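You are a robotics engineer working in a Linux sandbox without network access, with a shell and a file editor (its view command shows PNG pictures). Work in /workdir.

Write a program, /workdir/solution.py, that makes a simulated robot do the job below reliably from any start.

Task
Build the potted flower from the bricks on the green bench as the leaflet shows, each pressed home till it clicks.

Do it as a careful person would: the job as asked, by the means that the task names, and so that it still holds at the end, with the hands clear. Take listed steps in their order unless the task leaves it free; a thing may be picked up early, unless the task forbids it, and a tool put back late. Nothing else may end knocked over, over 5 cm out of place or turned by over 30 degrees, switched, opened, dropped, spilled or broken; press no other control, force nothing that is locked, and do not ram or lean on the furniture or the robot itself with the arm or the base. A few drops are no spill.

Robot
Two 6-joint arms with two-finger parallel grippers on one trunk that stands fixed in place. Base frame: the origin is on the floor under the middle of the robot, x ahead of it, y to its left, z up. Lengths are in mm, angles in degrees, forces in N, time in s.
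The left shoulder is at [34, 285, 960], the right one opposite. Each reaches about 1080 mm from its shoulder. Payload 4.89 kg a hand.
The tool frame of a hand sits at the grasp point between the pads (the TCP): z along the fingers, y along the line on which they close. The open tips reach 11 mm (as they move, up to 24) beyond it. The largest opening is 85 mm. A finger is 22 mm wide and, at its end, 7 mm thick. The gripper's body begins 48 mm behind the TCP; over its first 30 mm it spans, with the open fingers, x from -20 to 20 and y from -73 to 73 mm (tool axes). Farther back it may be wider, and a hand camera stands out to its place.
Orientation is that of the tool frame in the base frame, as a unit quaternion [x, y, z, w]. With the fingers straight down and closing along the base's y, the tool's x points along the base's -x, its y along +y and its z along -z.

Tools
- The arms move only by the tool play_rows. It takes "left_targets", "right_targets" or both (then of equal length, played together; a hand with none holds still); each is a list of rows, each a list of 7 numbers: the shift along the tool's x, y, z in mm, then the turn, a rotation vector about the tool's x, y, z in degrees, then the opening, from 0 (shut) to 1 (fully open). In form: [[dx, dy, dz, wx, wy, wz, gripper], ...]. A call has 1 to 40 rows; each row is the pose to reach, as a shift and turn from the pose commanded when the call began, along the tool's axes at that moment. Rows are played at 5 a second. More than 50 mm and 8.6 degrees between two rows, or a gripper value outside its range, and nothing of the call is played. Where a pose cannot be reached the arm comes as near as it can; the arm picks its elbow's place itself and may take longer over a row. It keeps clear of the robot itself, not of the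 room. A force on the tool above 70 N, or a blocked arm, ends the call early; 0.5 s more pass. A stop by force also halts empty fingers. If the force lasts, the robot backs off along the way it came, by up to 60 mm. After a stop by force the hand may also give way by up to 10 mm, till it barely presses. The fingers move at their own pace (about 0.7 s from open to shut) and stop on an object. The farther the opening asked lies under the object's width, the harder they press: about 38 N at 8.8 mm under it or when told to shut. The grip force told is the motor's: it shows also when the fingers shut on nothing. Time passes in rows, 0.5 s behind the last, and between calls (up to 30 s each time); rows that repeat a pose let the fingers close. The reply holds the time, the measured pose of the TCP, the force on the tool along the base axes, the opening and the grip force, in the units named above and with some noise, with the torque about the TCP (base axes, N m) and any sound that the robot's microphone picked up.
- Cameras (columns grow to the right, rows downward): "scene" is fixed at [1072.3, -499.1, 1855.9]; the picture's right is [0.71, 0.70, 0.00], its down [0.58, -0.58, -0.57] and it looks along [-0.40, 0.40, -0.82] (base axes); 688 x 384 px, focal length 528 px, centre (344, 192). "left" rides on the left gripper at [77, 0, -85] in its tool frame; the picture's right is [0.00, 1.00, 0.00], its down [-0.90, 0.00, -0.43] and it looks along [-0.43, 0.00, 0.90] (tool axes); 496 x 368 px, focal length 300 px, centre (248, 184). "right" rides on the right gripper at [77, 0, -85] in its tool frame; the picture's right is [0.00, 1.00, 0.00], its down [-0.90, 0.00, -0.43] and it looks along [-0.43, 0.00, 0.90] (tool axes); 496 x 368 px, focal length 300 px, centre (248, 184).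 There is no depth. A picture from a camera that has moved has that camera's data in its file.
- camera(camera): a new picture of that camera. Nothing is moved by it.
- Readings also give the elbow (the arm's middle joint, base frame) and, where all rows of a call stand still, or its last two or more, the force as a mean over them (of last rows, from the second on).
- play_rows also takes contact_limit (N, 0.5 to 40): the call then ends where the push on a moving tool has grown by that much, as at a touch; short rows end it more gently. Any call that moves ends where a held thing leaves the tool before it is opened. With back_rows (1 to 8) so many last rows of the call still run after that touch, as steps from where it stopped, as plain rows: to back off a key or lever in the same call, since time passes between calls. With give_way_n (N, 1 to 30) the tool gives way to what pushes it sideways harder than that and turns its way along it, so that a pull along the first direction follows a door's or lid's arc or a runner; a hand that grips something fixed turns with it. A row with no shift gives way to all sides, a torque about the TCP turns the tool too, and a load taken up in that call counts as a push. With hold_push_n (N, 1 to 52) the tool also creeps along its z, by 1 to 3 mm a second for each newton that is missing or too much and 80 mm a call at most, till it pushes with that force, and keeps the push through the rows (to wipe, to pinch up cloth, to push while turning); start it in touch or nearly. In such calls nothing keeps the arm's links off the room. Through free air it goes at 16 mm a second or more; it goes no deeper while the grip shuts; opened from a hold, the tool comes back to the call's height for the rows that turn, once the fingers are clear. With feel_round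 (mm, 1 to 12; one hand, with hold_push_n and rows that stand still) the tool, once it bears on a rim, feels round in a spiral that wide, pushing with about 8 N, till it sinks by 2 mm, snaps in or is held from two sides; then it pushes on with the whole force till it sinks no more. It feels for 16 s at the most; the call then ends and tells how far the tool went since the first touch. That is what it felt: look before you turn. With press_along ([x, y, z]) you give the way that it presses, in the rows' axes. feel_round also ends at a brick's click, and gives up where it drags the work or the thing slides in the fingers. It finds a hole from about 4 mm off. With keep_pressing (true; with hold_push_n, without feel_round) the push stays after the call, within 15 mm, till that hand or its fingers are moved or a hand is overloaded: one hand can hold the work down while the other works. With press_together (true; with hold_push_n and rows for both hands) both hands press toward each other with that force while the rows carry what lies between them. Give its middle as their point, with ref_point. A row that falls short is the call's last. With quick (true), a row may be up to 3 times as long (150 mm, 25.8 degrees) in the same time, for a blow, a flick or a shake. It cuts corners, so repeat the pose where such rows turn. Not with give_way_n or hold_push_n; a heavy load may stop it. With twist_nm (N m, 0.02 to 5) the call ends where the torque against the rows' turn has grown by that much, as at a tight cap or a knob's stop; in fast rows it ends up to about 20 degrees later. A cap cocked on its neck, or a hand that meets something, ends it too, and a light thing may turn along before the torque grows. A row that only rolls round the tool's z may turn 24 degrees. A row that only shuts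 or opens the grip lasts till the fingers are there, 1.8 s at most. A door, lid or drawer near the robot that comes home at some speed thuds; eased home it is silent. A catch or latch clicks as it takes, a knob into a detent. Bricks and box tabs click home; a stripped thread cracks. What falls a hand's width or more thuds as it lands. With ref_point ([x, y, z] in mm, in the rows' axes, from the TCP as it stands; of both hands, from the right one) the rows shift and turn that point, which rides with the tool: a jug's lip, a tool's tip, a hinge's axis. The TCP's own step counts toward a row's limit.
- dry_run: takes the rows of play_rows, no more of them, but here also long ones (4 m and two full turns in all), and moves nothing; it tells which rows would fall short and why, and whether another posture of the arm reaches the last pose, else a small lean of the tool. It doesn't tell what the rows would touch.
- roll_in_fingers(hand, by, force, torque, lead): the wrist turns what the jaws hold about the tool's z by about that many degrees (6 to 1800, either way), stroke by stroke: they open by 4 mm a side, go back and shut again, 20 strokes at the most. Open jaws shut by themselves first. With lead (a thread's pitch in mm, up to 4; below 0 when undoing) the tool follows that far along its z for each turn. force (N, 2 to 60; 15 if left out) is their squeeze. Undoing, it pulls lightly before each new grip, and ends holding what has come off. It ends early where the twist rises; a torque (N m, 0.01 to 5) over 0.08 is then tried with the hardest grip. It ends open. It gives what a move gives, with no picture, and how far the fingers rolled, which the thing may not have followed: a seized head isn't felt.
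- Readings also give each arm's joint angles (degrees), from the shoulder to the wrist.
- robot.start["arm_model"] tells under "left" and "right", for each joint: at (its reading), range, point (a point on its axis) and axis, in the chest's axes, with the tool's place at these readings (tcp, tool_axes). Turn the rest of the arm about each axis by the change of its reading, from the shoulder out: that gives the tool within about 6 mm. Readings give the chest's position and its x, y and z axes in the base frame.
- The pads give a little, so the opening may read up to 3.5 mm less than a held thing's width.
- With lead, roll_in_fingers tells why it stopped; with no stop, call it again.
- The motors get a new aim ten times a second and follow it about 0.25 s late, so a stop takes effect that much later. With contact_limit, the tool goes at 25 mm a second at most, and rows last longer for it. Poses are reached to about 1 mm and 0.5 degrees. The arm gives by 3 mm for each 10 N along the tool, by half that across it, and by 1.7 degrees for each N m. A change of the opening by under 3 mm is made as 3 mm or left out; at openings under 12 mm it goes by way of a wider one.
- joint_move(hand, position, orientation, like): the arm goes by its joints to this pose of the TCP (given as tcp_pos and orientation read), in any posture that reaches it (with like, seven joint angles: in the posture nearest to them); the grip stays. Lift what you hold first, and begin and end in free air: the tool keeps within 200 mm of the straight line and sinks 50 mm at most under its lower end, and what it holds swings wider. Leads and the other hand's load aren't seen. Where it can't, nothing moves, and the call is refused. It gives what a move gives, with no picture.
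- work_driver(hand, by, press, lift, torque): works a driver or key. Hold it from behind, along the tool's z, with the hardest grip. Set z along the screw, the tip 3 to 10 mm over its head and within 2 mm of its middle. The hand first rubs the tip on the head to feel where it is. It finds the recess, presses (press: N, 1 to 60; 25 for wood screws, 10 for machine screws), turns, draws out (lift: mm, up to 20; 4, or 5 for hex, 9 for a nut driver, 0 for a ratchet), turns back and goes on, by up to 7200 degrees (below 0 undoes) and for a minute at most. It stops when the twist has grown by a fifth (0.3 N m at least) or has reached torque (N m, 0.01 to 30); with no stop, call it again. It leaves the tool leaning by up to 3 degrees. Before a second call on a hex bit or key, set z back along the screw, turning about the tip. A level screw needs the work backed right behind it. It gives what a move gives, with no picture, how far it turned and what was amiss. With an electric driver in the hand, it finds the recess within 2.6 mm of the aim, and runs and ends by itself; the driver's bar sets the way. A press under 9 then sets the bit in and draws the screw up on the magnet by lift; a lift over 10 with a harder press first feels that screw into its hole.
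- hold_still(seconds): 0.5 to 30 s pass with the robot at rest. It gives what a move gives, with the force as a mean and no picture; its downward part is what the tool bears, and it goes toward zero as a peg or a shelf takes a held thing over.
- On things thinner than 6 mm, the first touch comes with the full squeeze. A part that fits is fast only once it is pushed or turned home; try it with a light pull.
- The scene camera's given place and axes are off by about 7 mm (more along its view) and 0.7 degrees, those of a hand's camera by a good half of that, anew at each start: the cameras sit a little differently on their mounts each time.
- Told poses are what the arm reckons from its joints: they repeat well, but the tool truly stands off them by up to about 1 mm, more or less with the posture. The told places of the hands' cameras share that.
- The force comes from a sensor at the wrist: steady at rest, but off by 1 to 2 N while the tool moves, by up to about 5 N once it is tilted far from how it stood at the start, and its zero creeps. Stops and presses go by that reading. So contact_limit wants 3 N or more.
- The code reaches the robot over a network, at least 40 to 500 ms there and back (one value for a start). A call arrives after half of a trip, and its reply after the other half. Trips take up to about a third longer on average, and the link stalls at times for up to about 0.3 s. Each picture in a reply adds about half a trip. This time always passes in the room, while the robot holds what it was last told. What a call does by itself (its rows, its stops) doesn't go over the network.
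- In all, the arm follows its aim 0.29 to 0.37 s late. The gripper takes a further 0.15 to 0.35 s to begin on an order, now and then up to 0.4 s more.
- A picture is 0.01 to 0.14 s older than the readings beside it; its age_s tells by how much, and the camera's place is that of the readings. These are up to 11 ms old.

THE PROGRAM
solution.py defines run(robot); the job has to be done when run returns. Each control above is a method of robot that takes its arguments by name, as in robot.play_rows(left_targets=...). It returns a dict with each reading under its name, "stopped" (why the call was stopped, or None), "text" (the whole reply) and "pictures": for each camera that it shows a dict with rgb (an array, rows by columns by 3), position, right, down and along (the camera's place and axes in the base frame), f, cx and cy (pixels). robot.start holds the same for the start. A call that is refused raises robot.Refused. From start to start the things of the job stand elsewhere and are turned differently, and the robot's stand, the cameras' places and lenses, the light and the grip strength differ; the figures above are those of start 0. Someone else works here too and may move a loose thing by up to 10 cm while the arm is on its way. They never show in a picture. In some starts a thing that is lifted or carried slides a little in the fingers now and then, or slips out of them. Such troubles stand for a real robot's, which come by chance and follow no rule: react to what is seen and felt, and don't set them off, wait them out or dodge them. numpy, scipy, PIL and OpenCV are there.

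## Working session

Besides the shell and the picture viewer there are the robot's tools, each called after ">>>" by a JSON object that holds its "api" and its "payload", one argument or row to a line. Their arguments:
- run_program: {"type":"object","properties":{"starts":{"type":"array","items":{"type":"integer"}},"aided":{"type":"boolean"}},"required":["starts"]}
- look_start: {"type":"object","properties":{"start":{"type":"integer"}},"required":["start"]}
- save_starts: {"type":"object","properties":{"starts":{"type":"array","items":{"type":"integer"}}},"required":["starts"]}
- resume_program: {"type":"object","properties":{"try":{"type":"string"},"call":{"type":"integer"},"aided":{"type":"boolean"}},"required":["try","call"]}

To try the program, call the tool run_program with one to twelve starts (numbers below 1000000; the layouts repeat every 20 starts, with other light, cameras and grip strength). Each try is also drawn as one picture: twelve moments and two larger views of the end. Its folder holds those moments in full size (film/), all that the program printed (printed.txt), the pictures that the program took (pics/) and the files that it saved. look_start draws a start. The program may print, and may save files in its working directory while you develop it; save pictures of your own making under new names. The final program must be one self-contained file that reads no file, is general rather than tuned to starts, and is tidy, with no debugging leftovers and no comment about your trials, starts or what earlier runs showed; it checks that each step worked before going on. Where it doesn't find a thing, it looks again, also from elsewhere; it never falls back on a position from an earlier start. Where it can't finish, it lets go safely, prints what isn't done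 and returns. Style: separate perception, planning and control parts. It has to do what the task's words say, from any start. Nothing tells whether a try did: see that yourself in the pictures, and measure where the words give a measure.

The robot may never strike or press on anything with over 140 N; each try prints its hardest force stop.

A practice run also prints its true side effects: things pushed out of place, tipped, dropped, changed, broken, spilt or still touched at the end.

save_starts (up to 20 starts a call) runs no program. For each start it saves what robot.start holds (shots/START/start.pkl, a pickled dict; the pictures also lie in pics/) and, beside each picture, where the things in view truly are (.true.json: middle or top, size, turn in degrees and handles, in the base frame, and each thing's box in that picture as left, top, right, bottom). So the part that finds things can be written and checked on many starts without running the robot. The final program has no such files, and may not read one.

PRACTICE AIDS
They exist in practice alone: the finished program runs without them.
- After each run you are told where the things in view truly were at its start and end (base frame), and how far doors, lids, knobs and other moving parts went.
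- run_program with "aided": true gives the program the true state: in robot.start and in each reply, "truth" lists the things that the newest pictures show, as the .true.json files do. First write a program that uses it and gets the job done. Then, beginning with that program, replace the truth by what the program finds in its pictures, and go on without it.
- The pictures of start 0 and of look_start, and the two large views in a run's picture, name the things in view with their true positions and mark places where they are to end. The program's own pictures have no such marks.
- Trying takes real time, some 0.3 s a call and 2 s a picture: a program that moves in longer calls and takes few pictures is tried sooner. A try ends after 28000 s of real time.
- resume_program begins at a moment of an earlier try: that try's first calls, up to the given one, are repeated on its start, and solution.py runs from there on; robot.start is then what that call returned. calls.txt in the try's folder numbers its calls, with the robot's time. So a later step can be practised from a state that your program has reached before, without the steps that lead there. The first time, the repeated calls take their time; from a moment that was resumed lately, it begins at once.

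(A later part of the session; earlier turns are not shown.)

>>> {"api": "run_program", "payload": {
  "starts": [95316,101113,102200,103302,104404,105506,106609,107710,108811,109914,111015,112118]
}}

```text
start 95316: the program ran to its end; ended at 1156 s after 532 calls; force stops 0; side effects: none; picture: runs/035_start95316/film.png
truly, at the start (base frame, mm): blue base plate middle [651.0, -64.0, 745.0], turned -65.0 degrees; orange two-by-four brick middle [619.0, 163.0, 752.0], turned 139.0 degrees; orange two-by-four brick middle [338.0, -46.0, 752.0], turned -154.0 degrees; orange two-by-four brick middle [938.0, -84.0, 752.0], turned -17.0 degrees; orange two-by-four brick middle [462.0, -24.0, 752.0], turned 57.0 degrees; black two-by-four building plate middle [536.0, 116.0, 745.0], turned 115.0 degrees; black two-by-four building plate middle [452.0, -122.0, 745.0], turned -129.0 degrees; green two-by-two brick middle [296.0, -125.0, 752.0], turned 67.0 degrees; green two-by-six building plate middle [323.0, 217.0, 745.0], turned 138.0 degrees; green two-by-two brick middle [613.0, 37.0, 752.0], turned -114.0 degrees; red two-by-four brick middle [815.0, -141.0, 752.0], turned 76.0 degrees; yellow two-by-two brick middle [404.0, 149.0, 752.0], turned -14.0 degrees; red two-by-two brick middle [349.0, 90.0, 752.0], turned -67.0 degrees; red two-by-two brick middle [753.0, -10.0, 752.0], turned 107.0 degrees; red two-by-four brick middle [772.0, 140.0, 752.0], turned 8.0 degrees; white two-by-two building tile middle [849.0, 110.0, 743.0], turned 1.0 degrees
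truly, at the end (base frame, mm): blue base plate middle [603.0, -102.0, 745.0], turned -68.0 degrees; orange two-by-four brick middle [597.0, -87.0, 758.0], turned -158.0 degrees; orange two-by-four brick middle [609.0, -117.0, 758.0], turned -158.0 degrees; orange two-by-four brick middle [588.0, -108.0, 777.0], turned -68.0 degrees; orange two-by-four brick middle [618.0, -96.0, 777.0], turned 112.0 degrees; black two-by-four building plate middle [609.0, -117.0, 790.0], turned -158.0 degrees; green two-by-two brick middle [603.0, -102.0, 803.0], turned 22.0 degrees; green two-by-six building plate middle [603.0, -102.0, 816.0], turned 22.0 degrees; green two-by-two brick middle [604.0, -102.0, 829.0], turned -158.0 degrees; red two-by-four brick middle [604.0, -102.0, 886.0], turned 22.0 degrees; yellow two-by-two brick middle [604.0, -102.0, 867.0], turned -68.0 degrees; red two-by-two brick middle [634.0, -90.0, 867.0], turned -68.0 degrees; red two-by-two brick middle [574.0, -114.0, 867.0], turned 112.0 degrees; red two-by-four brick middle [604.0, -102.0, 848.0], turned 22.0 degrees; white two-by-two building tile middle [604.0, -102.0, 897.0], turned -68.0 degrees
443 Trouble: the plant cannot be made out.
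499 Trouble: the plant cannot be made out.
531 The potted flower is built.
3 notes, 532 calls, 112 pics, cpu 135s, real 1805s, rss 214MB

start 101113: the program ran to its end; ended at 887 s after 432 calls; force stops 0; side effects: none; picture: runs/035_start101113/film.png
truly, at the start (base frame, mm): blue base plate middle [775.0, -50.0, 745.0], turned 12.0 degrees; orange two-by-four brick middle [836.0, 85.0, 752.0], turned 157.0 degrees; orange two-by-four brick middle [625.0, -169.0, 752.0], turned 20.0 degrees; orange two-by-four brick middle [837.0, -164.0, 752.0], turned -12.0 degrees; orange two-by-four brick middle [433.0, 148.0, 752.0], turned 82.0 degrees; black two-by-four building plate middle [1030.0, -165.0, 745.0], turned -161.0 degrees; black two-by-four building plate middle [585.0, -88.0, 745.0], turned 83.0 degrees; green two-by-two brick middle [649.0, 93.0, 752.0], turned 4.0 degrees; green two-by-six building plate middle [556.0, 71.0, 745.0], turned -52.0 degrees; green two-by-two brick middle [713.0, -152.0, 752.0], turned -28.0 degrees; red two-by-four brick middle [975.0, 120.0, 752.0], turned 178.0 degrees; yellow two-by-two brick middle [518.0, -205.0, 752.0], turned 100.0 degrees; red two-by-two brick middle [482.0, -123.0, 752.0], turned -40.0 degrees; red two-by-two brick middle [657.0, -8.0, 752.0], turned -42.0 degrees; red two-by-four brick middle [940.0, 32.0, 752.0], turned -175.0 degrees; white two-by-two building tile middle [709.0, 99.0, 743.0], turned 127.0 degrees
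truly, at the end (base frame, mm): blue base plate middle [780.0, -50.0, 745.0], turned 12.0 degrees; orange two-by-four brick middle [777.0, -34.0, 758.0], turned -168.0 degrees; orange two-by-four brick middle [784.0, -65.0, 758.0], turned 12.0 degrees; orange two-by-four brick middle [765.0, -53.0, 777.0], turned 102.0 degrees; orange two-by-four brick middle [796.0, -46.0, 777.0], turned 102.0 degrees; black two-by-four building plate middle [784.0, -65.0, 790.0], turned -168.0 degrees; green two-by-two brick middle [780.0, -50.0, 803.0], turned 12.0 degrees; green two-by-six building plate middle [780.0, -50.0, 816.0], turned -168.0 degrees; green two-by-two brick middle [780.0, -50.0, 829.0], turned -78.0 degrees; red two-by-four brick middle [781.0, -50.0, 848.0], turned -168.0 degrees; yellow two-by-two brick middle [781.0, -50.0, 867.0], turned 102.0 degrees; red two-by-two brick middle [812.0, -43.0, 867.0], turned -78.0 degrees; red two-by-two brick middle [749.0, -56.0, 867.0], turned -78.0 degrees; red two-by-four brick middle [781.0, -50.0, 886.0], turned -168.0 degrees; white two-by-two building tile middle [781.0, -50.0, 897.0], turned 102.0 degrees
431 The potted flower is built.
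1 notes, 432 calls, 73 pics, cpu 70s, real 1359s, rss 211MB

start 102200: the program ran to its end; ended at 831 s after 420 calls; force stops 0; side effects: none; picture: runs/035_start102200/film.png
truly, at the start (base frame, mm): blue base plate middle [598.0, -29.0, 745.0], turned 171.0 degrees; orange two-by-four brick middle [569.0, 161.0, 752.0], turned -108.0 degrees; orange two-by-four brick middle [248.0, 155.0, 752.0], turned -85.0 degrees; orange two-by-four brick middle [636.0, 95.0, 752.0], turned 97.0 degrees; orange two-by-four brick middle [468.0, -115.0, 752.0], turned 131.0 degrees; black two-by-four building plate middle [650.0, -147.0, 745.0], turned 79.0 degrees; black two-by-four building plate middle [371.0, -128.0, 745.0], turned -107.0 degrees; green two-by-two brick middle [358.0, -36.0, 752.0], turned 169.0 degrees; green two-by-six building plate middle [320.0, 111.0, 745.0], turned 61.0 degrees; green two-by-two brick middle [485.0, 57.0, 752.0], turned -179.0 degrees; red two-by-four brick middle [739.0, -33.0, 752.0], turned -75.0 degrees; yellow two-by-two brick middle [464.0, 0.0, 752.0], turned -8.0 degrees; red two-by-two brick middle [404.0, 107.0, 752.0], turned 178.0 degrees; red two-by-two brick middle [773.0, 81.0, 752.0], turned -105.0 degrees; red two-by-four brick middle [707.0, 124.0, 752.0], turned 77.0 degrees; white two-by-two building tile middle [783.0, -138.0, 743.0], turned -135.0 degrees
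truly, at the end (base frame, mm): blue base plate middle [597.0, -30.0, 745.0], turned 172.0 degrees; orange two-by-four brick middle [595.0, -45.0, 758.0], turned 172.0 degrees; orange two-by-four brick middle [581.0, -27.0, 777.0], turned -98.0 degrees; orange two-by-four brick middle [613.0, -32.0, 777.0], turned 82.0 degrees; orange two-by-four brick middle [599.0, -14.0, 758.0], turned 172.0 degrees; black two-by-four building plate middle [595.0, -46.0, 790.0], turned 172.0 degrees; green two-by-two brick middle [597.0, -30.0, 803.0], turned 172.0 degrees; green two-by-six building plate middle [597.0, -30.0, 816.0], turned -8.0 degrees; green two-by-two brick middle [597.0, -30.0, 829.0], turned 172.0 degrees; red two-by-four brick middle [598.0, -30.0, 886.0], turned 172.0 degrees; yellow two-by-two brick middle [598.0, -30.0, 867.0], turned -8.0 degrees; red two-by-two brick middle [566.0, -25.0, 868.0], turned 82.0 degrees; red two-by-two brick middle [630.0, -34.0, 867.0], turned 172.0 degrees; red two-by-four brick middle [598.0, -30.0, 848.0], turned -8.0 degrees; white two-by-two building tile middle [599.0, -30.0, 897.0], turned 172.0 degrees
419 The potted flower is built.
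1 notes, 420 calls, 64 pics, cpu 71s, real 1404s, rss 214MB

start 103302: the program ran to its end; ended at 1104 s after 497 calls; force stops 0; side effects: none; picture: runs/035_start103302/film.png
truly, at the start (base frame, mm): blue base plate middle [627.0, 77.0, 745.0], turned -82.0 degrees; orange two-by-four brick middle [953.0, 219.0, 752.0], turned 71.0 degrees; orange two-by-four brick middle [421.0, -34.0, 752.0], turned -176.0 degrees; orange two-by-four brick middle [786.0, 39.0, 752.0], turned -49.0 degrees; orange two-by-four brick middle [779.0, -55.0, 752.0], turned -38.0 degrees; black two-by-four building plate middle [779.0, 217.0, 745.0], turned 73.0 degrees; black two-by-four building plate middle [588.0, 205.0, 745.0], turned -114.0 degrees; green two-by-two brick middle [519.0, 242.0, 752.0], turned -75.0 degrees; green two-by-six building plate middle [537.0, -12.0, 745.0], turned -93.0 degrees; green two-by-two brick middle [974.0, 134.0, 752.0], turned 12.0 degrees; red two-by-four brick middle [888.0, 68.0, 752.0], turned 166.0 degrees; yellow two-by-two brick middle [742.0, 129.0, 752.0], turned 111.0 degrees; red two-by-two brick middle [440.0, 112.0, 752.0], turned -73.0 degrees; red two-by-two brick middle [702.0, 212.0, 752.0], turned -30.0 degrees; red two-by-four brick middle [1050.0, -38.0, 752.0], turned -159.0 degrees; white two-by-two building tile middle [908.0, 128.0, 743.0], turned -86.0 degrees
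truly, at the end (base frame, mm): blue base plate middle [631.0, 77.0, 745.0], turned -83.0 degrees; orange two-by-four brick middle [633.0, 61.0, 758.0], turned 7.0 degrees; orange two-by-four brick middle [629.0, 93.0, 758.0], turned 7.0 degrees; orange two-by-four brick middle [646.0, 79.0, 777.0], turned -83.0 degrees; black two-by-four building plate middle [633.0, 61.0, 790.0], turned -173.0 degrees; black two-by-four building plate middle [629.0, 93.0, 790.0], turned 7.0 degrees; green two-by-two brick middle [631.0, 77.0, 829.0], turned -83.0 degrees; green two-by-six building plate middle [631.0, 77.0, 816.0], turned -173.0 degrees; green two-by-two brick middle [631.0, 77.0, 803.0], turned 7.0 degrees; red two-by-four brick middle [631.0, 77.0, 886.0], turned -173.0 degrees; yellow two-by-two brick middle [631.0, 77.0, 867.0], turned 97.0 degrees; red two-by-two brick middle [663.0, 81.0, 867.0], turned -83.0 degrees; red two-by-two brick middle [599.0, 73.0, 867.0], turned -83.0 degrees; red two-by-four brick middle [631.0, 77.0, 848.0], turned -173.0 degrees; white two-by-two building tile middle [631.0, 77.0, 897.0], turned 7.0 degrees
495 The potted flower is built.
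1 notes, 497 calls, 83 pics, cpu 82s, real 1630s, rss 214MB

start 104404: the program ran to its end; ended at 897 s after 501 calls; force stops 0; side effects: none; picture: runs/035_start104404/film.png
truly, at the start (base frame, mm): blue base plate middle [501.0, 75.0, 745.0], turned 172.0 degrees; orange two-by-four brick middle [534.0, -38.0, 752.0], turned 165.0 degrees; orange two-by-four brick middle [316.0, -181.0, 752.0], turned -178.0 degrees; orange two-by-four brick middle [615.0, -143.0, 752.0], turned -5.0 degrees; orange two-by-four brick middle [333.0, -45.0, 752.0], turned -147.0 degrees; black two-by-four building plate middle [760.0, 84.0, 745.0], turned 151.0 degrees; black two-by-four building plate middle [628.0, 56.0, 745.0], turned 63.0 degrees; green two-by-two brick middle [636.0, -25.0, 752.0], turned 166.0 degrees; green two-by-six building plate middle [376.0, 61.0, 745.0], turned 62.0 degrees; green two-by-two brick middle [435.0, -29.0, 752.0], turned -151.0 degrees; red two-by-four brick middle [742.0, -16.0, 752.0], turned -123.0 degrees; yellow two-by-two brick middle [525.0, -145.0, 752.0], turned 55.0 degrees; red two-by-two brick middle [269.0, -109.0, 752.0], turned 9.0 degrees; red two-by-two brick middle [771.0, 186.0, 752.0], turned -109.0 degrees; red two-by-four brick middle [872.0, -1.0, 752.0], turned -9.0 degrees; white two-by-two building tile middle [880.0, 127.0, 743.0], turned -79.0 degrees
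truly, at the end (base frame, mm): blue base plate middle [500.0, 76.0, 745.0], turned 171.0 degrees; orange two-by-four brick middle [484.0, 79.0, 758.0], turned 81.0 degrees; orange two-by-four brick middle [502.0, 92.0, 777.0], turned 171.0 degrees; orange two-by-four brick middle [497.0, 61.0, 777.0], turned -9.0 degrees; orange two-by-four brick middle [516.0, 74.0, 758.0], turned -99.0 degrees; black two-by-four building plate middle [516.0, 74.0, 790.0], turned 81.0 degrees; black two-by-four building plate middle [484.0, 79.0, 790.0], turned 81.0 degrees; green two-by-two brick middle [500.0, 77.0, 829.0], turned 171.0 degrees; green two-by-six building plate middle [500.0, 77.0, 816.0], turned 81.0 degrees; green two-by-two brick middle [500.0, 77.0, 803.0], turned -99.0 degrees; red two-by-four brick middle [500.0, 77.0, 848.0], turned -99.0 degrees; yellow two-by-two brick middle [500.0, 77.0, 867.0], turned 81.0 degrees; red two-by-two brick middle [505.0, 109.0, 867.0], turned -9.0 degrees; red two-by-two brick middle [495.0, 45.0, 867.0], turned -9.0 degrees; red two-by-four brick middle [500.0, 77.0, 886.0], turned 81.0 degrees; white two-by-two building tile middle [501.0, 77.0, 897.0], turned -9.0 degrees
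45 Trouble: the white 2x2 tile is not as it was.
500 The potted flower is built.
2 notes, 501 calls, 82 pics, cpu 77s, real 1543s, rss 214MB

start 105506: the program ran to its end; ended at 988 s after 484 calls; force stops 0; side effects: none; picture: runs/035_start105506/film.png
truly, at the start (base frame, mm): blue base plate middle [711.0, -85.0, 745.0], turned -171.0 degrees; orange two-by-four brick middle [909.0, 6.0, 752.0], turned -101.0 degrees; orange two-by-four brick middle [741.0, -216.0, 752.0], turned 170.0 degrees; orange two-by-four brick middle [554.0, -105.0, 752.0], turned -18.0 degrees; orange two-by-four brick middle [401.0, -93.0, 752.0], turned 154.0 degrees; black two-by-four building plate middle [532.0, -188.0, 745.0], turned 151.0 degrees; black two-by-four building plate middle [717.0, 40.0, 745.0], turned 80.0 degrees; green two-by-two brick middle [519.0, -14.0, 752.0], turned -5.0 degrees; green two-by-six building plate middle [668.0, 112.0, 745.0], turned -7.0 degrees; green two-by-two brick middle [923.0, 83.0, 752.0], turned -147.0 degrees; red two-by-four brick middle [1019.0, -176.0, 752.0], turned -95.0 degrees; yellow two-by-two brick middle [501.0, 87.0, 752.0], turned 130.0 degrees; red two-by-two brick middle [589.0, -36.0, 752.0], turned 95.0 degrees; red two-by-two brick middle [791.0, 74.0, 752.0], turned 13.0 degrees; red two-by-four brick middle [637.0, 43.0, 752.0], turned -18.0 degrees; white two-by-two building tile middle [810.0, -80.0, 743.0], turned 87.0 degrees
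truly, at the end (base frame, mm): blue base plate middle [710.0, -88.0, 745.0], turned -173.0 degrees; orange two-by-four brick middle [694.0, -90.0, 777.0], turned -83.0 degrees; orange two-by-four brick middle [712.0, -104.0, 758.0], turned -173.0 degrees; orange two-by-four brick middle [726.0, -86.0, 777.0], turned -83.0 degrees; orange two-by-four brick middle [708.0, -72.0, 758.0], turned -173.0 degrees; black two-by-four building plate middle [712.0, -104.0, 790.0], turned -173.0 degrees; black two-by-four building plate middle [708.0, -72.0, 790.0], turned -173.0 degrees; green two-by-two brick middle [710.0, -88.0, 803.0], turned -83.0 degrees; green two-by-six building plate middle [710.0, -88.0, 816.0], turned 7.0 degrees; green two-by-two brick middle [710.0, -88.0, 829.0], turned -173.0 degrees; red two-by-four brick middle [711.0, -88.0, 886.0], turned -173.0 degrees; yellow two-by-two brick middle [710.0, -88.0, 867.0], turned 97.0 degrees; red two-by-two brick middle [742.0, -84.0, 867.0], turned 97.0 degrees; red two-by-two brick middle [679.0, -92.0, 868.0], turned 7.0 degrees; red two-by-four brick middle [710.0, -88.0, 848.0], turned 7.0 degrees; white two-by-two building tile middle [711.0, -88.0, 897.0], turned 97.0 degrees
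38 Trouble: the fingers did not close on the white 2x2 tile.
483 The potted flower is built.
2 notes, 484 calls, 82 pics, cpu 75s, real 1623s, rss 213MB

start 106609: the program ran to its end; ended at 775 s after 401 calls; force stops 0; side effects: none; picture: runs/035_start106609/film.png
truly, at the start (base frame, mm): blue base plate middle [484.0, -6.0, 745.0], turned 92.0 degrees; orange two-by-four brick middle [771.0, 136.0, 752.0], turned 179.0 degrees; orange two-by-four brick middle [341.0, 200.0, 752.0], turned -31.0 degrees; orange two-by-four brick middle [767.0, 41.0, 752.0], turned 89.0 degrees; orange two-by-four brick middle [371.0, -22.0, 752.0], turned 167.0 degrees; black two-by-four building plate middle [677.0, 93.0, 745.0], turned -61.0 degrees; black two-by-four building plate middle [692.0, 4.0, 745.0], turned -14.0 degrees; green two-by-two brick middle [457.0, 105.0, 752.0], turned -121.0 degrees; green two-by-six building plate middle [357.0, 122.0, 745.0], turned -7.0 degrees; green two-by-two brick middle [788.0, -105.0, 752.0], turned 144.0 degrees; red two-by-four brick middle [864.0, -39.0, 752.0], turned -147.0 degrees; yellow two-by-two brick middle [660.0, -75.0, 752.0], turned -96.0 degrees; red two-by-two brick middle [292.0, -1.0, 752.0], turned -56.0 degrees; red two-by-two brick middle [540.0, 106.0, 752.0], turned 121.0 degrees; red two-by-four brick middle [887.0, 160.0, 752.0], turned -52.0 degrees; white two-by-two building tile middle [597.0, -107.0, 743.0], turned 74.0 degrees
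truly, at the end (base frame, mm): blue base plate middle [487.0, -5.0, 745.0], turned 92.0 degrees; orange two-by-four brick middle [487.0, -21.0, 758.0], turned -178.0 degrees; orange two-by-four brick middle [487.0, 11.0, 758.0], turned 2.0 degrees; orange two-by-four brick middle [471.0, -6.0, 777.0], turned 92.0 degrees; orange two-by-four brick middle [503.0, -5.0, 777.0], turned 92.0 degrees; black two-by-four building plate middle [488.0, -21.0, 790.0], turned 2.0 degrees; black two-by-four building plate middle [487.0, 11.0, 790.0], turned 2.0 degrees; green two-by-two brick middle [487.0, -5.0, 803.0], turned -88.0 degrees; green two-by-six building plate middle [487.0, -5.0, 816.0], turned 1.0 degrees; green two-by-two brick middle [487.0, -5.0, 829.0], turned 91.0 degrees; red two-by-four brick middle [487.0, -5.0, 848.0], turned -179.0 degrees; yellow two-by-two brick middle [488.0, -5.0, 867.0], turned -89.0 degrees; red two-by-two brick middle [519.0, -5.0, 867.0], turned -89.0 degrees; red two-by-two brick middle [456.0, -6.0, 867.0], turned 91.0 degrees; red two-by-four brick middle [488.0, -5.0, 886.0], turned 1.0 degrees; white two-by-two building tile middle [488.0, -5.0, 897.0], turned 1.0 degrees
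109 Trouble: the orange 2x4 brick is not as it was.
399 The potted flower is built.
2 notes, 401 calls, 64 pics, cpu 63s, real 1261s, rss 213MB

start 107710: the program ran to its end; ended at 837 s after 368 calls; force stops 0; side effects: none; picture: runs/035_start107710/film.png
truly, at the start (base frame, mm): blue base plate middle [612.0, 130.0, 745.0], turned -1.0 degrees; orange two-by-four brick middle [856.0, -91.0, 752.0], turned -110.0 degrees; orange two-by-four brick middle [450.0, -69.0, 752.0], turned 90.0 degrees; orange two-by-four brick middle [913.0, 170.0, 752.0], turned -178.0 degrees; orange two-by-four brick middle [441.0, 143.0, 752.0], turned -78.0 degrees; black two-by-four building plate middle [734.0, -109.0, 745.0], turned -180.0 degrees; black two-by-four building plate middle [510.0, 54.0, 745.0], turned -102.0 degrees; green two-by-two brick middle [736.0, -42.0, 752.0], turned -152.0 degrees; green two-by-six building plate middle [597.0, -59.0, 745.0], turned 128.0 degrees; green two-by-two brick middle [1006.0, 4.0, 752.0], turned 148.0 degrees; red two-by-four brick middle [712.0, 60.0, 752.0], turned 137.0 degrees; yellow two-by-two brick middle [504.0, 142.0, 752.0], turned -18.0 degrees; red two-by-two brick middle [512.0, -37.0, 752.0], turned -112.0 degrees; red two-by-two brick middle [671.0, -7.0, 752.0], turned 88.0 degrees; red two-by-four brick middle [1001.0, -129.0, 752.0], turned -22.0 degrees; white two-by-two building tile middle [842.0, 148.0, 743.0], turned -178.0 degrees
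truly, at the end (base frame, mm): blue base plate middle [614.0, 129.0, 745.0], turned -1.0 degrees; orange two-by-four brick middle [614.0, 145.0, 777.0], turned -1.0 degrees; orange two-by-four brick middle [598.0, 129.0, 758.0], turned 89.0 degrees; orange two-by-four brick middle [630.0, 129.0, 758.0], turned -91.0 degrees; orange two-by-four brick middle [614.0, 113.0, 777.0], turned 179.0 degrees; black two-by-four building plate middle [630.0, 129.0, 790.0], turned -91.0 degrees; green two-by-two brick middle [614.0, 129.0, 803.0], turned 179.0 degrees; green two-by-six building plate middle [614.0, 129.0, 816.0], turned -91.0 degrees; green two-by-two brick middle [1048.0, 40.0, 752.0], turned 141.0 degrees; red two-by-four brick middle [712.0, 60.0, 752.0], turned 137.0 degrees; yellow two-by-two brick middle [504.0, 142.0, 752.0], turned -18.0 degrees; red two-by-two brick middle [512.0, -37.0, 752.0], turned -112.0 degrees; red two-by-two brick middle [671.0, -7.0, 752.0], turned 88.0 degrees; red two-by-four brick middle [824.0, 0.0, 752.0], turned -10.0 degrees; white two-by-two building tile middle [764.0, 105.0, 743.0], turned -178.0 degrees
352 Trouble: no green 2x2 brick can be taken.
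358 Trouble: no green 2x2 brick can be taken.
364 Trouble: no green 2x2 brick can be taken.
366 Not finished: the green 2x2 brick of step 7 could not be set in. Still to be set in: green 2x2 brick (step 7),
16 notes, 368 calls, 77 pics, cpu 92s, real 1235s, rss 203MB

start 108811: the program ran to its end; ended at 683 s after 359 calls; force stops 0; side effects: none; picture: runs/035_start108811/film.png
truly, at the start (base frame, mm): blue base plate middle [550.0, -438.0, 745.0], turned 37.0 degrees; orange two-by-four brick middle [680.0, -434.0, 752.0], turned 47.0 degrees; orange two-by-four brick middle [390.0, -440.0, 752.0], turned -102.0 degrees; orange two-by-four brick middle [901.0, -613.0, 752.0], turned 152.0 degrees; orange two-by-four brick middle [521.0, -97.0, 752.0], turned 14.0 degrees; black two-by-four building plate middle [766.0, -768.0, 745.0], turned 134.0 degrees; black two-by-four building plate middle [585.0, -297.0, 745.0], turned -56.0 degrees; green two-by-two brick middle [369.0, -349.0, 752.0], turned 136.0 degrees; green two-by-six building plate middle [469.0, -222.0, 745.0], turned -19.0 degrees; green two-by-two brick middle [674.0, -296.0, 752.0], turned -98.0 degrees; red two-by-four brick middle [446.0, -376.0, 752.0], turned 111.0 degrees; yellow two-by-two brick middle [501.0, -309.0, 752.0], turned -46.0 degrees; red two-by-two brick middle [377.0, -240.0, 752.0], turned -27.0 degrees; red two-by-two brick middle [798.0, -447.0, 752.0], turned -138.0 degrees; red two-by-four brick middle [737.0, -559.0, 752.0], turned -17.0 degrees; white two-by-two building tile middle [648.0, -367.0, 743.0], turned -58.0 degrees
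truly, at the end (base frame, mm): blue base plate middle [521.0, -490.0, 745.0], turned 34.0 degrees; orange two-by-four brick middle [534.0, -482.0, 777.0], turned 124.0 degrees; orange two-by-four brick middle [512.0, -477.0, 758.0], turned -146.0 degrees; orange two-by-four brick middle [530.0, -504.0, 758.0], turned -146.0 degrees; orange two-by-four brick middle [508.0, -499.0, 777.0], turned -56.0 degrees; black two-by-four building plate middle [512.0, -477.0, 790.0], turned 34.0 degrees; black two-by-four building plate middle [530.0, -504.0, 790.0], turned -146.0 degrees; green two-by-two brick middle [521.0, -490.0, 829.0], turned 124.0 degrees; green two-by-six building plate middle [521.0, -490.0, 816.0], turned 34.0 degrees; green two-by-two brick middle [521.0, -490.0, 803.0], turned -56.0 degrees; red two-by-four brick middle [522.0, -491.0, 886.0], turned -146.0 degrees; yellow two-by-two brick middle [521.0, -490.0, 867.0], turned -56.0 degrees; red two-by-two brick middle [495.0, -508.0, 867.0], turned -57.0 degrees; red two-by-two brick middle [548.0, -473.0, 867.0], turned -146.0 degrees; red two-by-four brick middle [521.0, -490.0, 848.0], turned 34.0 degrees; white two-by-two building tile middle [522.0, -491.0, 897.0], turned -56.0 degrees
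358 The potted flower is built.
1 notes, 359 calls, 59 pics, cpu 63s, real 1158s, rss 211MB

start 109914: the program ran to its end; ended at 844 s after 442 calls; force stops 0; side effects: none; picture: runs/035_start109914/film.png
truly, at the start (base frame, mm): blue base plate middle [566.0, -83.0, 745.0], turned 93.0 degrees; orange two-by-four brick middle [882.0, 76.0, 752.0], turned -176.0 degrees; orange two-by-four brick middle [412.0, -132.0, 752.0], turned 141.0 degrees; orange two-by-four brick middle [734.0, -199.0, 752.0], turned 14.0 degrees; orange two-by-four brick middle [504.0, -206.0, 752.0], turned 158.0 degrees; black two-by-four building plate middle [776.0, -76.0, 745.0], turned -17.0 degrees; black two-by-four building plate middle [316.0, -69.0, 745.0], turned 114.0 degrees; green two-by-two brick middle [340.0, -195.0, 752.0], turned 114.0 degrees; green two-by-six building plate middle [404.0, 13.0, 745.0], turned 4.0 degrees; green two-by-two brick middle [531.0, 49.0, 752.0], turned -64.0 degrees; red two-by-four brick middle [889.0, -103.0, 752.0], turned 103.0 degrees; yellow two-by-two brick middle [595.0, 39.0, 752.0], turned 5.0 degrees; red two-by-two brick middle [331.0, 81.0, 752.0], turned -106.0 degrees; red two-by-two brick middle [688.0, -63.0, 752.0], turned 54.0 degrees; red two-by-four brick middle [700.0, 38.0, 752.0], turned 111.0 degrees; white two-by-two building tile middle [838.0, -190.0, 743.0], turned -104.0 degrees
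truly, at the end (base frame, mm): blue base plate middle [570.0, -79.0, 745.0], turned 93.0 degrees; orange two-by-four brick middle [554.0, -80.0, 777.0], turned -87.0 degrees; orange two-by-four brick middle [569.0, -63.0, 758.0], turned -177.0 degrees; orange two-by-four brick middle [571.0, -95.0, 758.0], turned 3.0 degrees; orange two-by-four brick middle [586.0, -79.0, 777.0], turned 93.0 degrees; black two-by-four building plate middle [569.0, -63.0, 790.0], turned 3.0 degrees; black two-by-four building plate middle [571.0, -95.0, 790.0], turned -177.0 degrees; green two-by-two brick middle [570.0, -79.0, 803.0], turned 93.0 degrees; green two-by-six building plate middle [570.0, -79.0, 816.0], turned 3.0 degrees; green two-by-two brick middle [570.0, -79.0, 829.0], turned -87.0 degrees; red two-by-four brick middle [571.0, -79.0, 886.0], turned 3.0 degrees; yellow two-by-two brick middle [571.0, -79.0, 867.0], turned 3.0 degrees; red two-by-two brick middle [539.0, -81.0, 867.0], turned -177.0 degrees; red two-by-two brick middle [603.0, -77.0, 867.0], turned 3.0 degrees; red two-by-four brick middle [571.0, -79.0, 848.0], turned 3.0 degrees; white two-by-two building tile middle [571.0, -79.0, 897.0], turned -87.0 degrees
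441 The potted flower is built.
1 notes, 442 calls, 66 pics, cpu 73s, real 1420s, rss 214MB

start 111015: the program ran to its end; ended at 723 s after 387 calls; force stops 0; side effects: none; picture: runs/035_start111015/film.png
truly, at the start (base frame, mm): blue base plate middle [604.0, -36.0, 745.0], turned 163.0 degrees; orange two-by-four brick middle [719.0, -208.0, 752.0], turned 10.0 degrees; orange two-by-four brick middle [434.0, -77.0, 752.0], turned 142.0 degrees; orange two-by-four brick middle [620.0, -189.0, 752.0], turned 133.0 degrees; orange two-by-four brick middle [328.0, -125.0, 752.0], turned 162.0 degrees; black two-by-four building plate middle [746.0, -48.0, 745.0], turned -22.0 degrees; black two-by-four building plate middle [537.0, -186.0, 745.0], turned 7.0 degrees; green two-by-two brick middle [460.0, 10.0, 752.0], turned -138.0 degrees; green two-by-six building plate middle [318.0, -3.0, 745.0], turned 71.0 degrees; green two-by-two brick middle [887.0, -164.0, 752.0], turned -142.0 degrees; red two-by-four brick middle [968.0, -129.0, 752.0], turned -45.0 degrees; yellow two-by-two brick middle [385.0, 27.0, 752.0], turned -178.0 degrees; red two-by-two brick middle [532.0, 73.0, 752.0], turned -146.0 degrees; red two-by-two brick middle [793.0, 105.0, 752.0], turned 130.0 degrees; red two-by-four brick middle [890.0, -14.0, 752.0], turned 100.0 degrees; white two-by-two building tile middle [758.0, -146.0, 743.0], turned -174.0 degrees
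truly, at the end (base frame, mm): blue base plate middle [604.0, -33.0, 745.0], turned 166.0 degrees; orange two-by-four brick middle [619.0, -37.0, 758.0], turned 76.0 degrees; orange two-by-four brick middle [608.0, -17.0, 777.0], turned 166.0 degrees; orange two-by-four brick middle [600.0, -48.0, 777.0], turned 166.0 degrees; black two-by-four building plate middle [619.0, -37.0, 790.0], turned -104.0 degrees; black two-by-four building plate middle [588.0, -29.0, 790.0], turned -104.0 degrees; green two-by-two brick middle [604.0, -33.0, 803.0], turned -104.0 degrees; green two-by-six building plate middle [604.0, -33.0, 816.0], turned 76.0 degrees; green two-by-two brick middle [604.0, -33.0, 829.0], turned -104.0 degrees; red two-by-four brick middle [604.0, -33.0, 848.0], turned 76.0 degrees; yellow two-by-two brick middle [604.0, -33.0, 867.0], turned 166.0 degrees; red two-by-two brick middle [612.0, -2.0, 867.0], turned -104.0 degrees; red two-by-two brick middle [596.0, -64.0, 867.0], turned 166.0 degrees; red two-by-four brick middle [604.0, -32.0, 886.0], turned 76.0 degrees; white two-by-two building tile middle [604.0, -32.0, 897.0], turned -104.0 degrees
386 The potted flower is built.
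1 notes, 387 calls, 64 pics, cpu 68s, real 1198s, rss 213MB

start 112118: the program ran to its end; ended at 805 s after 388 calls; force stops 0; side effects: none; picture: runs/035_start112118/film.png
truly, at the start (base frame, mm): blue base plate middle [676.0, -33.0, 745.0], turned 77.0 degrees; orange two-by-four brick middle [995.0, -62.0, 752.0], turned 111.0 degrees; orange two-by-four brick middle [387.0, -172.0, 752.0], turned -22.0 degrees; orange two-by-four brick middle [632.0, -158.0, 752.0], turned -9.0 degrees; orange two-by-four brick middle [355.0, 37.0, 752.0], turned -156.0 degrees; black two-by-four building plate middle [903.0, -25.0, 745.0], turned -105.0 degrees; black two-by-four building plate middle [555.0, -5.0, 745.0], turned 30.0 degrees; green two-by-two brick middle [553.0, -191.0, 752.0], turned -132.0 degrees; green two-by-six building plate middle [376.0, -80.0, 745.0], turned -175.0 degrees; green two-by-two brick middle [769.0, -176.0, 752.0], turned 175.0 degrees; red two-by-four brick middle [920.0, -153.0, 752.0], turned 21.0 degrees; yellow two-by-two brick middle [630.0, 114.0, 752.0], turned 57.0 degrees; red two-by-two brick middle [464.0, -100.0, 752.0], turned 17.0 degrees; red two-by-two brick middle [567.0, -98.0, 752.0], turned 11.0 degrees; red two-by-four brick middle [804.0, 35.0, 752.0], turned -135.0 degrees; white two-by-two building tile middle [785.0, -100.0, 743.0], turned -157.0 degrees
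truly, at the end (base frame, mm): blue base plate middle [676.0, -36.0, 745.0], turned 76.0 degrees; orange two-by-four brick middle [680.0, -20.0, 758.0], turned 166.0 degrees; orange two-by-four brick middle [692.0, -40.0, 777.0], turned -104.0 degrees; orange two-by-four brick middle [661.0, -32.0, 777.0], turned 76.0 degrees; orange two-by-four brick middle [672.0, -51.0, 758.0], turned 166.0 degrees; black two-by-four building plate middle [672.0, -51.0, 790.0], turned -14.0 degrees; black two-by-four building plate middle [680.0, -20.0, 790.0], turned -14.0 degrees; green two-by-two brick middle [676.0, -36.0, 803.0], turned -104.0 degrees; green two-by-six building plate middle [676.0, -36.0, 816.0], turned 166.0 degrees; green two-by-two brick middle [676.0, -36.0, 829.0], turned 166.0 degrees; red two-by-four brick middle [676.0, -36.0, 848.0], turned -14.0 degrees; yellow two-by-two brick middle [676.0, -36.0, 867.0], turned 76.0 degrees; red two-by-two brick middle [707.0, -44.0, 867.0], turned -15.0 degrees; red two-by-two brick middle [645.0, -28.0, 867.0], turned -15.0 degrees; red two-by-four brick middle [676.0, -36.0, 886.0], turned -14.0 degrees; white two-by-two building tile middle [677.0, -36.0, 897.0], turned 166.0 degrees
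386 The potted flower is built.
1 notes, 388 calls, 63 pics, cpu 71s, real 1270s, rss 216MB
```

```bash
cd /workdir; cat runs/035_start107710/log.txt | cut -c1-220 | grep -v "play_rows\|camera" | head -120; cat runs/035_start107710/printed.txt | tail -30
```

```text
6    leaflet [694. 200. 740.] 0.76 True
23    bench [615.  30. 740.] [740.]
26    bench [765. 105. 740.] [739.9 740. ]
40    leaflet [696. 212. 740.] 0.6 True
40 Moving the white 2x2 tile to where it is easier to take.
40    1.0 right (15, 0, 0, 0) [843. 147. 743.] [ 0. -0.  1.] [760. 105. 766.] [-178.   15.]
46    low grip 0.3 44.4
57 Moving the red 2x4 brick to where it is easier to take.
57    1.7 right (25, 0, 0, 0) [1002. -130.  750.] [0. 0. 1.] [816.   2. 768.] [-190.   25.]
61    low grip 0.2 43.8
72 Moving the green 2x2 brick to where it is easier to take.
72    3.0 right (-45, 0, 0, 0) [1007.    3.  750.] [-0.  0.  1.] [ 891. -176.  765.] [ 52. -45.]
74 Trouble: the green 2x2 brick is not as it was.
76 Moving the orange 2x4 brick to where it is easier to take.
76    7.0 right (45, -24, 0, 0) [914. 169. 750.] [-0. -0.  1.] [801.  51. 761.] [-57.  45.]
81    low grip 0.1 83.6
108    touch [ 0.1 -0.4  3.1]
108    first 3.1
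113    end -0.3 [-0.3]
116    confirm True [0.96 0.67 1.   0.95] 0.4
116 Step 2: the orange 2x4 brick is pressed home.
129    touch [ 0.2 -0.7  3.3]
132    touch [ 0.3 -0.6  3.3]
135    touch [-0.6 -0.1  3. ]
135    first 3.0
140    end -0.1 [-0.2]
143    confirm True [0.96 0.76 1.   0.97] 0.3
143 Step 2: the orange 2x4 brick is pressed home.
157    touch [ 0.3 -0.4  5.4]
160    touch [0.3 0.6 5.5]
163    touch [ 0.1 -0.2  4.3]
163    first 4.3
168    end 1.3 [1.1]
171    confirm True [0.91 1.   1.   0.94] 0.7
171 Step 3: the orange 2x4 brick is pressed home.
184    touch [ 0.5 -0.   3.4]
184    first 3.4
189    end -0.4 [-0.6]
192    confirm True [0.95 1.   1.   0.94] 0.4
192 Step 3: the orange 2x4 brick is pressed home.
196    low grip 0.2 76.3
208    touch [ 0.3 -0.1  4.8]
208    first 4.8
213    end -0.5 [-1.]
216    confirm True [0.86 1.   1.   0.86] 0.1
216 Step 4: the black 2x4 plate is pressed home.
221    low grip 0.4 75.9
231    aside [-1.3 -0.4  4.9] [-1.5  0.   0. ]
234    touch [0.5 0.8 4. ]
237    touch [-0.2 -0.1  4.1]
237    first 4.1
242    end -0.9 [-1.1]
245    confirm True [0.81 1.   1.   0.86] -0.0
245 Step 4: the black 2x4 plate is pressed home.
258    touch [-0.2 -0.1  3.2]
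258    first 3.2
262    end 0.3 [0.3]
265    confirm True [0.9  1.   1.   0.92] 0.2
265 Step 5: the green 2x2 brick is pressed home.
269    low grip 0.3 43.8
280    touch [-0.2 -0.4  3.1]
280    first 3.1
284    end -0.2 [-0.1]
287    confirm True [0.95 1.   1.   0.96] 0.6
287 Step 6: the green 2x6 plate is pressed home.
287 Trouble: no green 2x2 brick can be taken.
292 Trouble: no green 2x2 brick can be taken.
298 Trouble: no green 2x2 brick can be taken.
304 Trouble: no green 2x2 brick can be taken.
310 Trouble: no green 2x2 brick can be taken.
316 Trouble: no green 2x2 brick can be taken.
322 Trouble: no green 2x2 brick can be taken.
328 Trouble: no green 2x2 brick can be taken.
334 Trouble: no green 2x2 brick can be taken.
340 Trouble: no green 2x2 brick can be taken.
346 Trouble: no green 2x2 brick can be taken.
352 Trouble: no green 2x2 brick can be taken.
358 Trouble: no green 2x2 brick can be taken.
364 Trouble: no green 2x2 brick can be taken.
366 Not finished: the green 2x2 brick of step 7 could not be set in. Still to be set in: green 2x2 brick (step 7), red 2x4 brick (step 8), yellow 2x2 brick (step 9), red 2x2 brick (step 9), red 2x2 brick (step 9), red 2x
352 Trouble: no green 2x2 brick can be taken.
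358 Trouble: no green 2x2 brick can be taken.
364 Trouble: no green 2x2 brick can be taken.
366 Not finished: the green 2x2 brick of step 7 could not be set in. Still to be set in: green 2x2 brick (step 7),
16 notes, 368 calls, 77 pics, cpu 92s, real 1235s, rss 203MB
```

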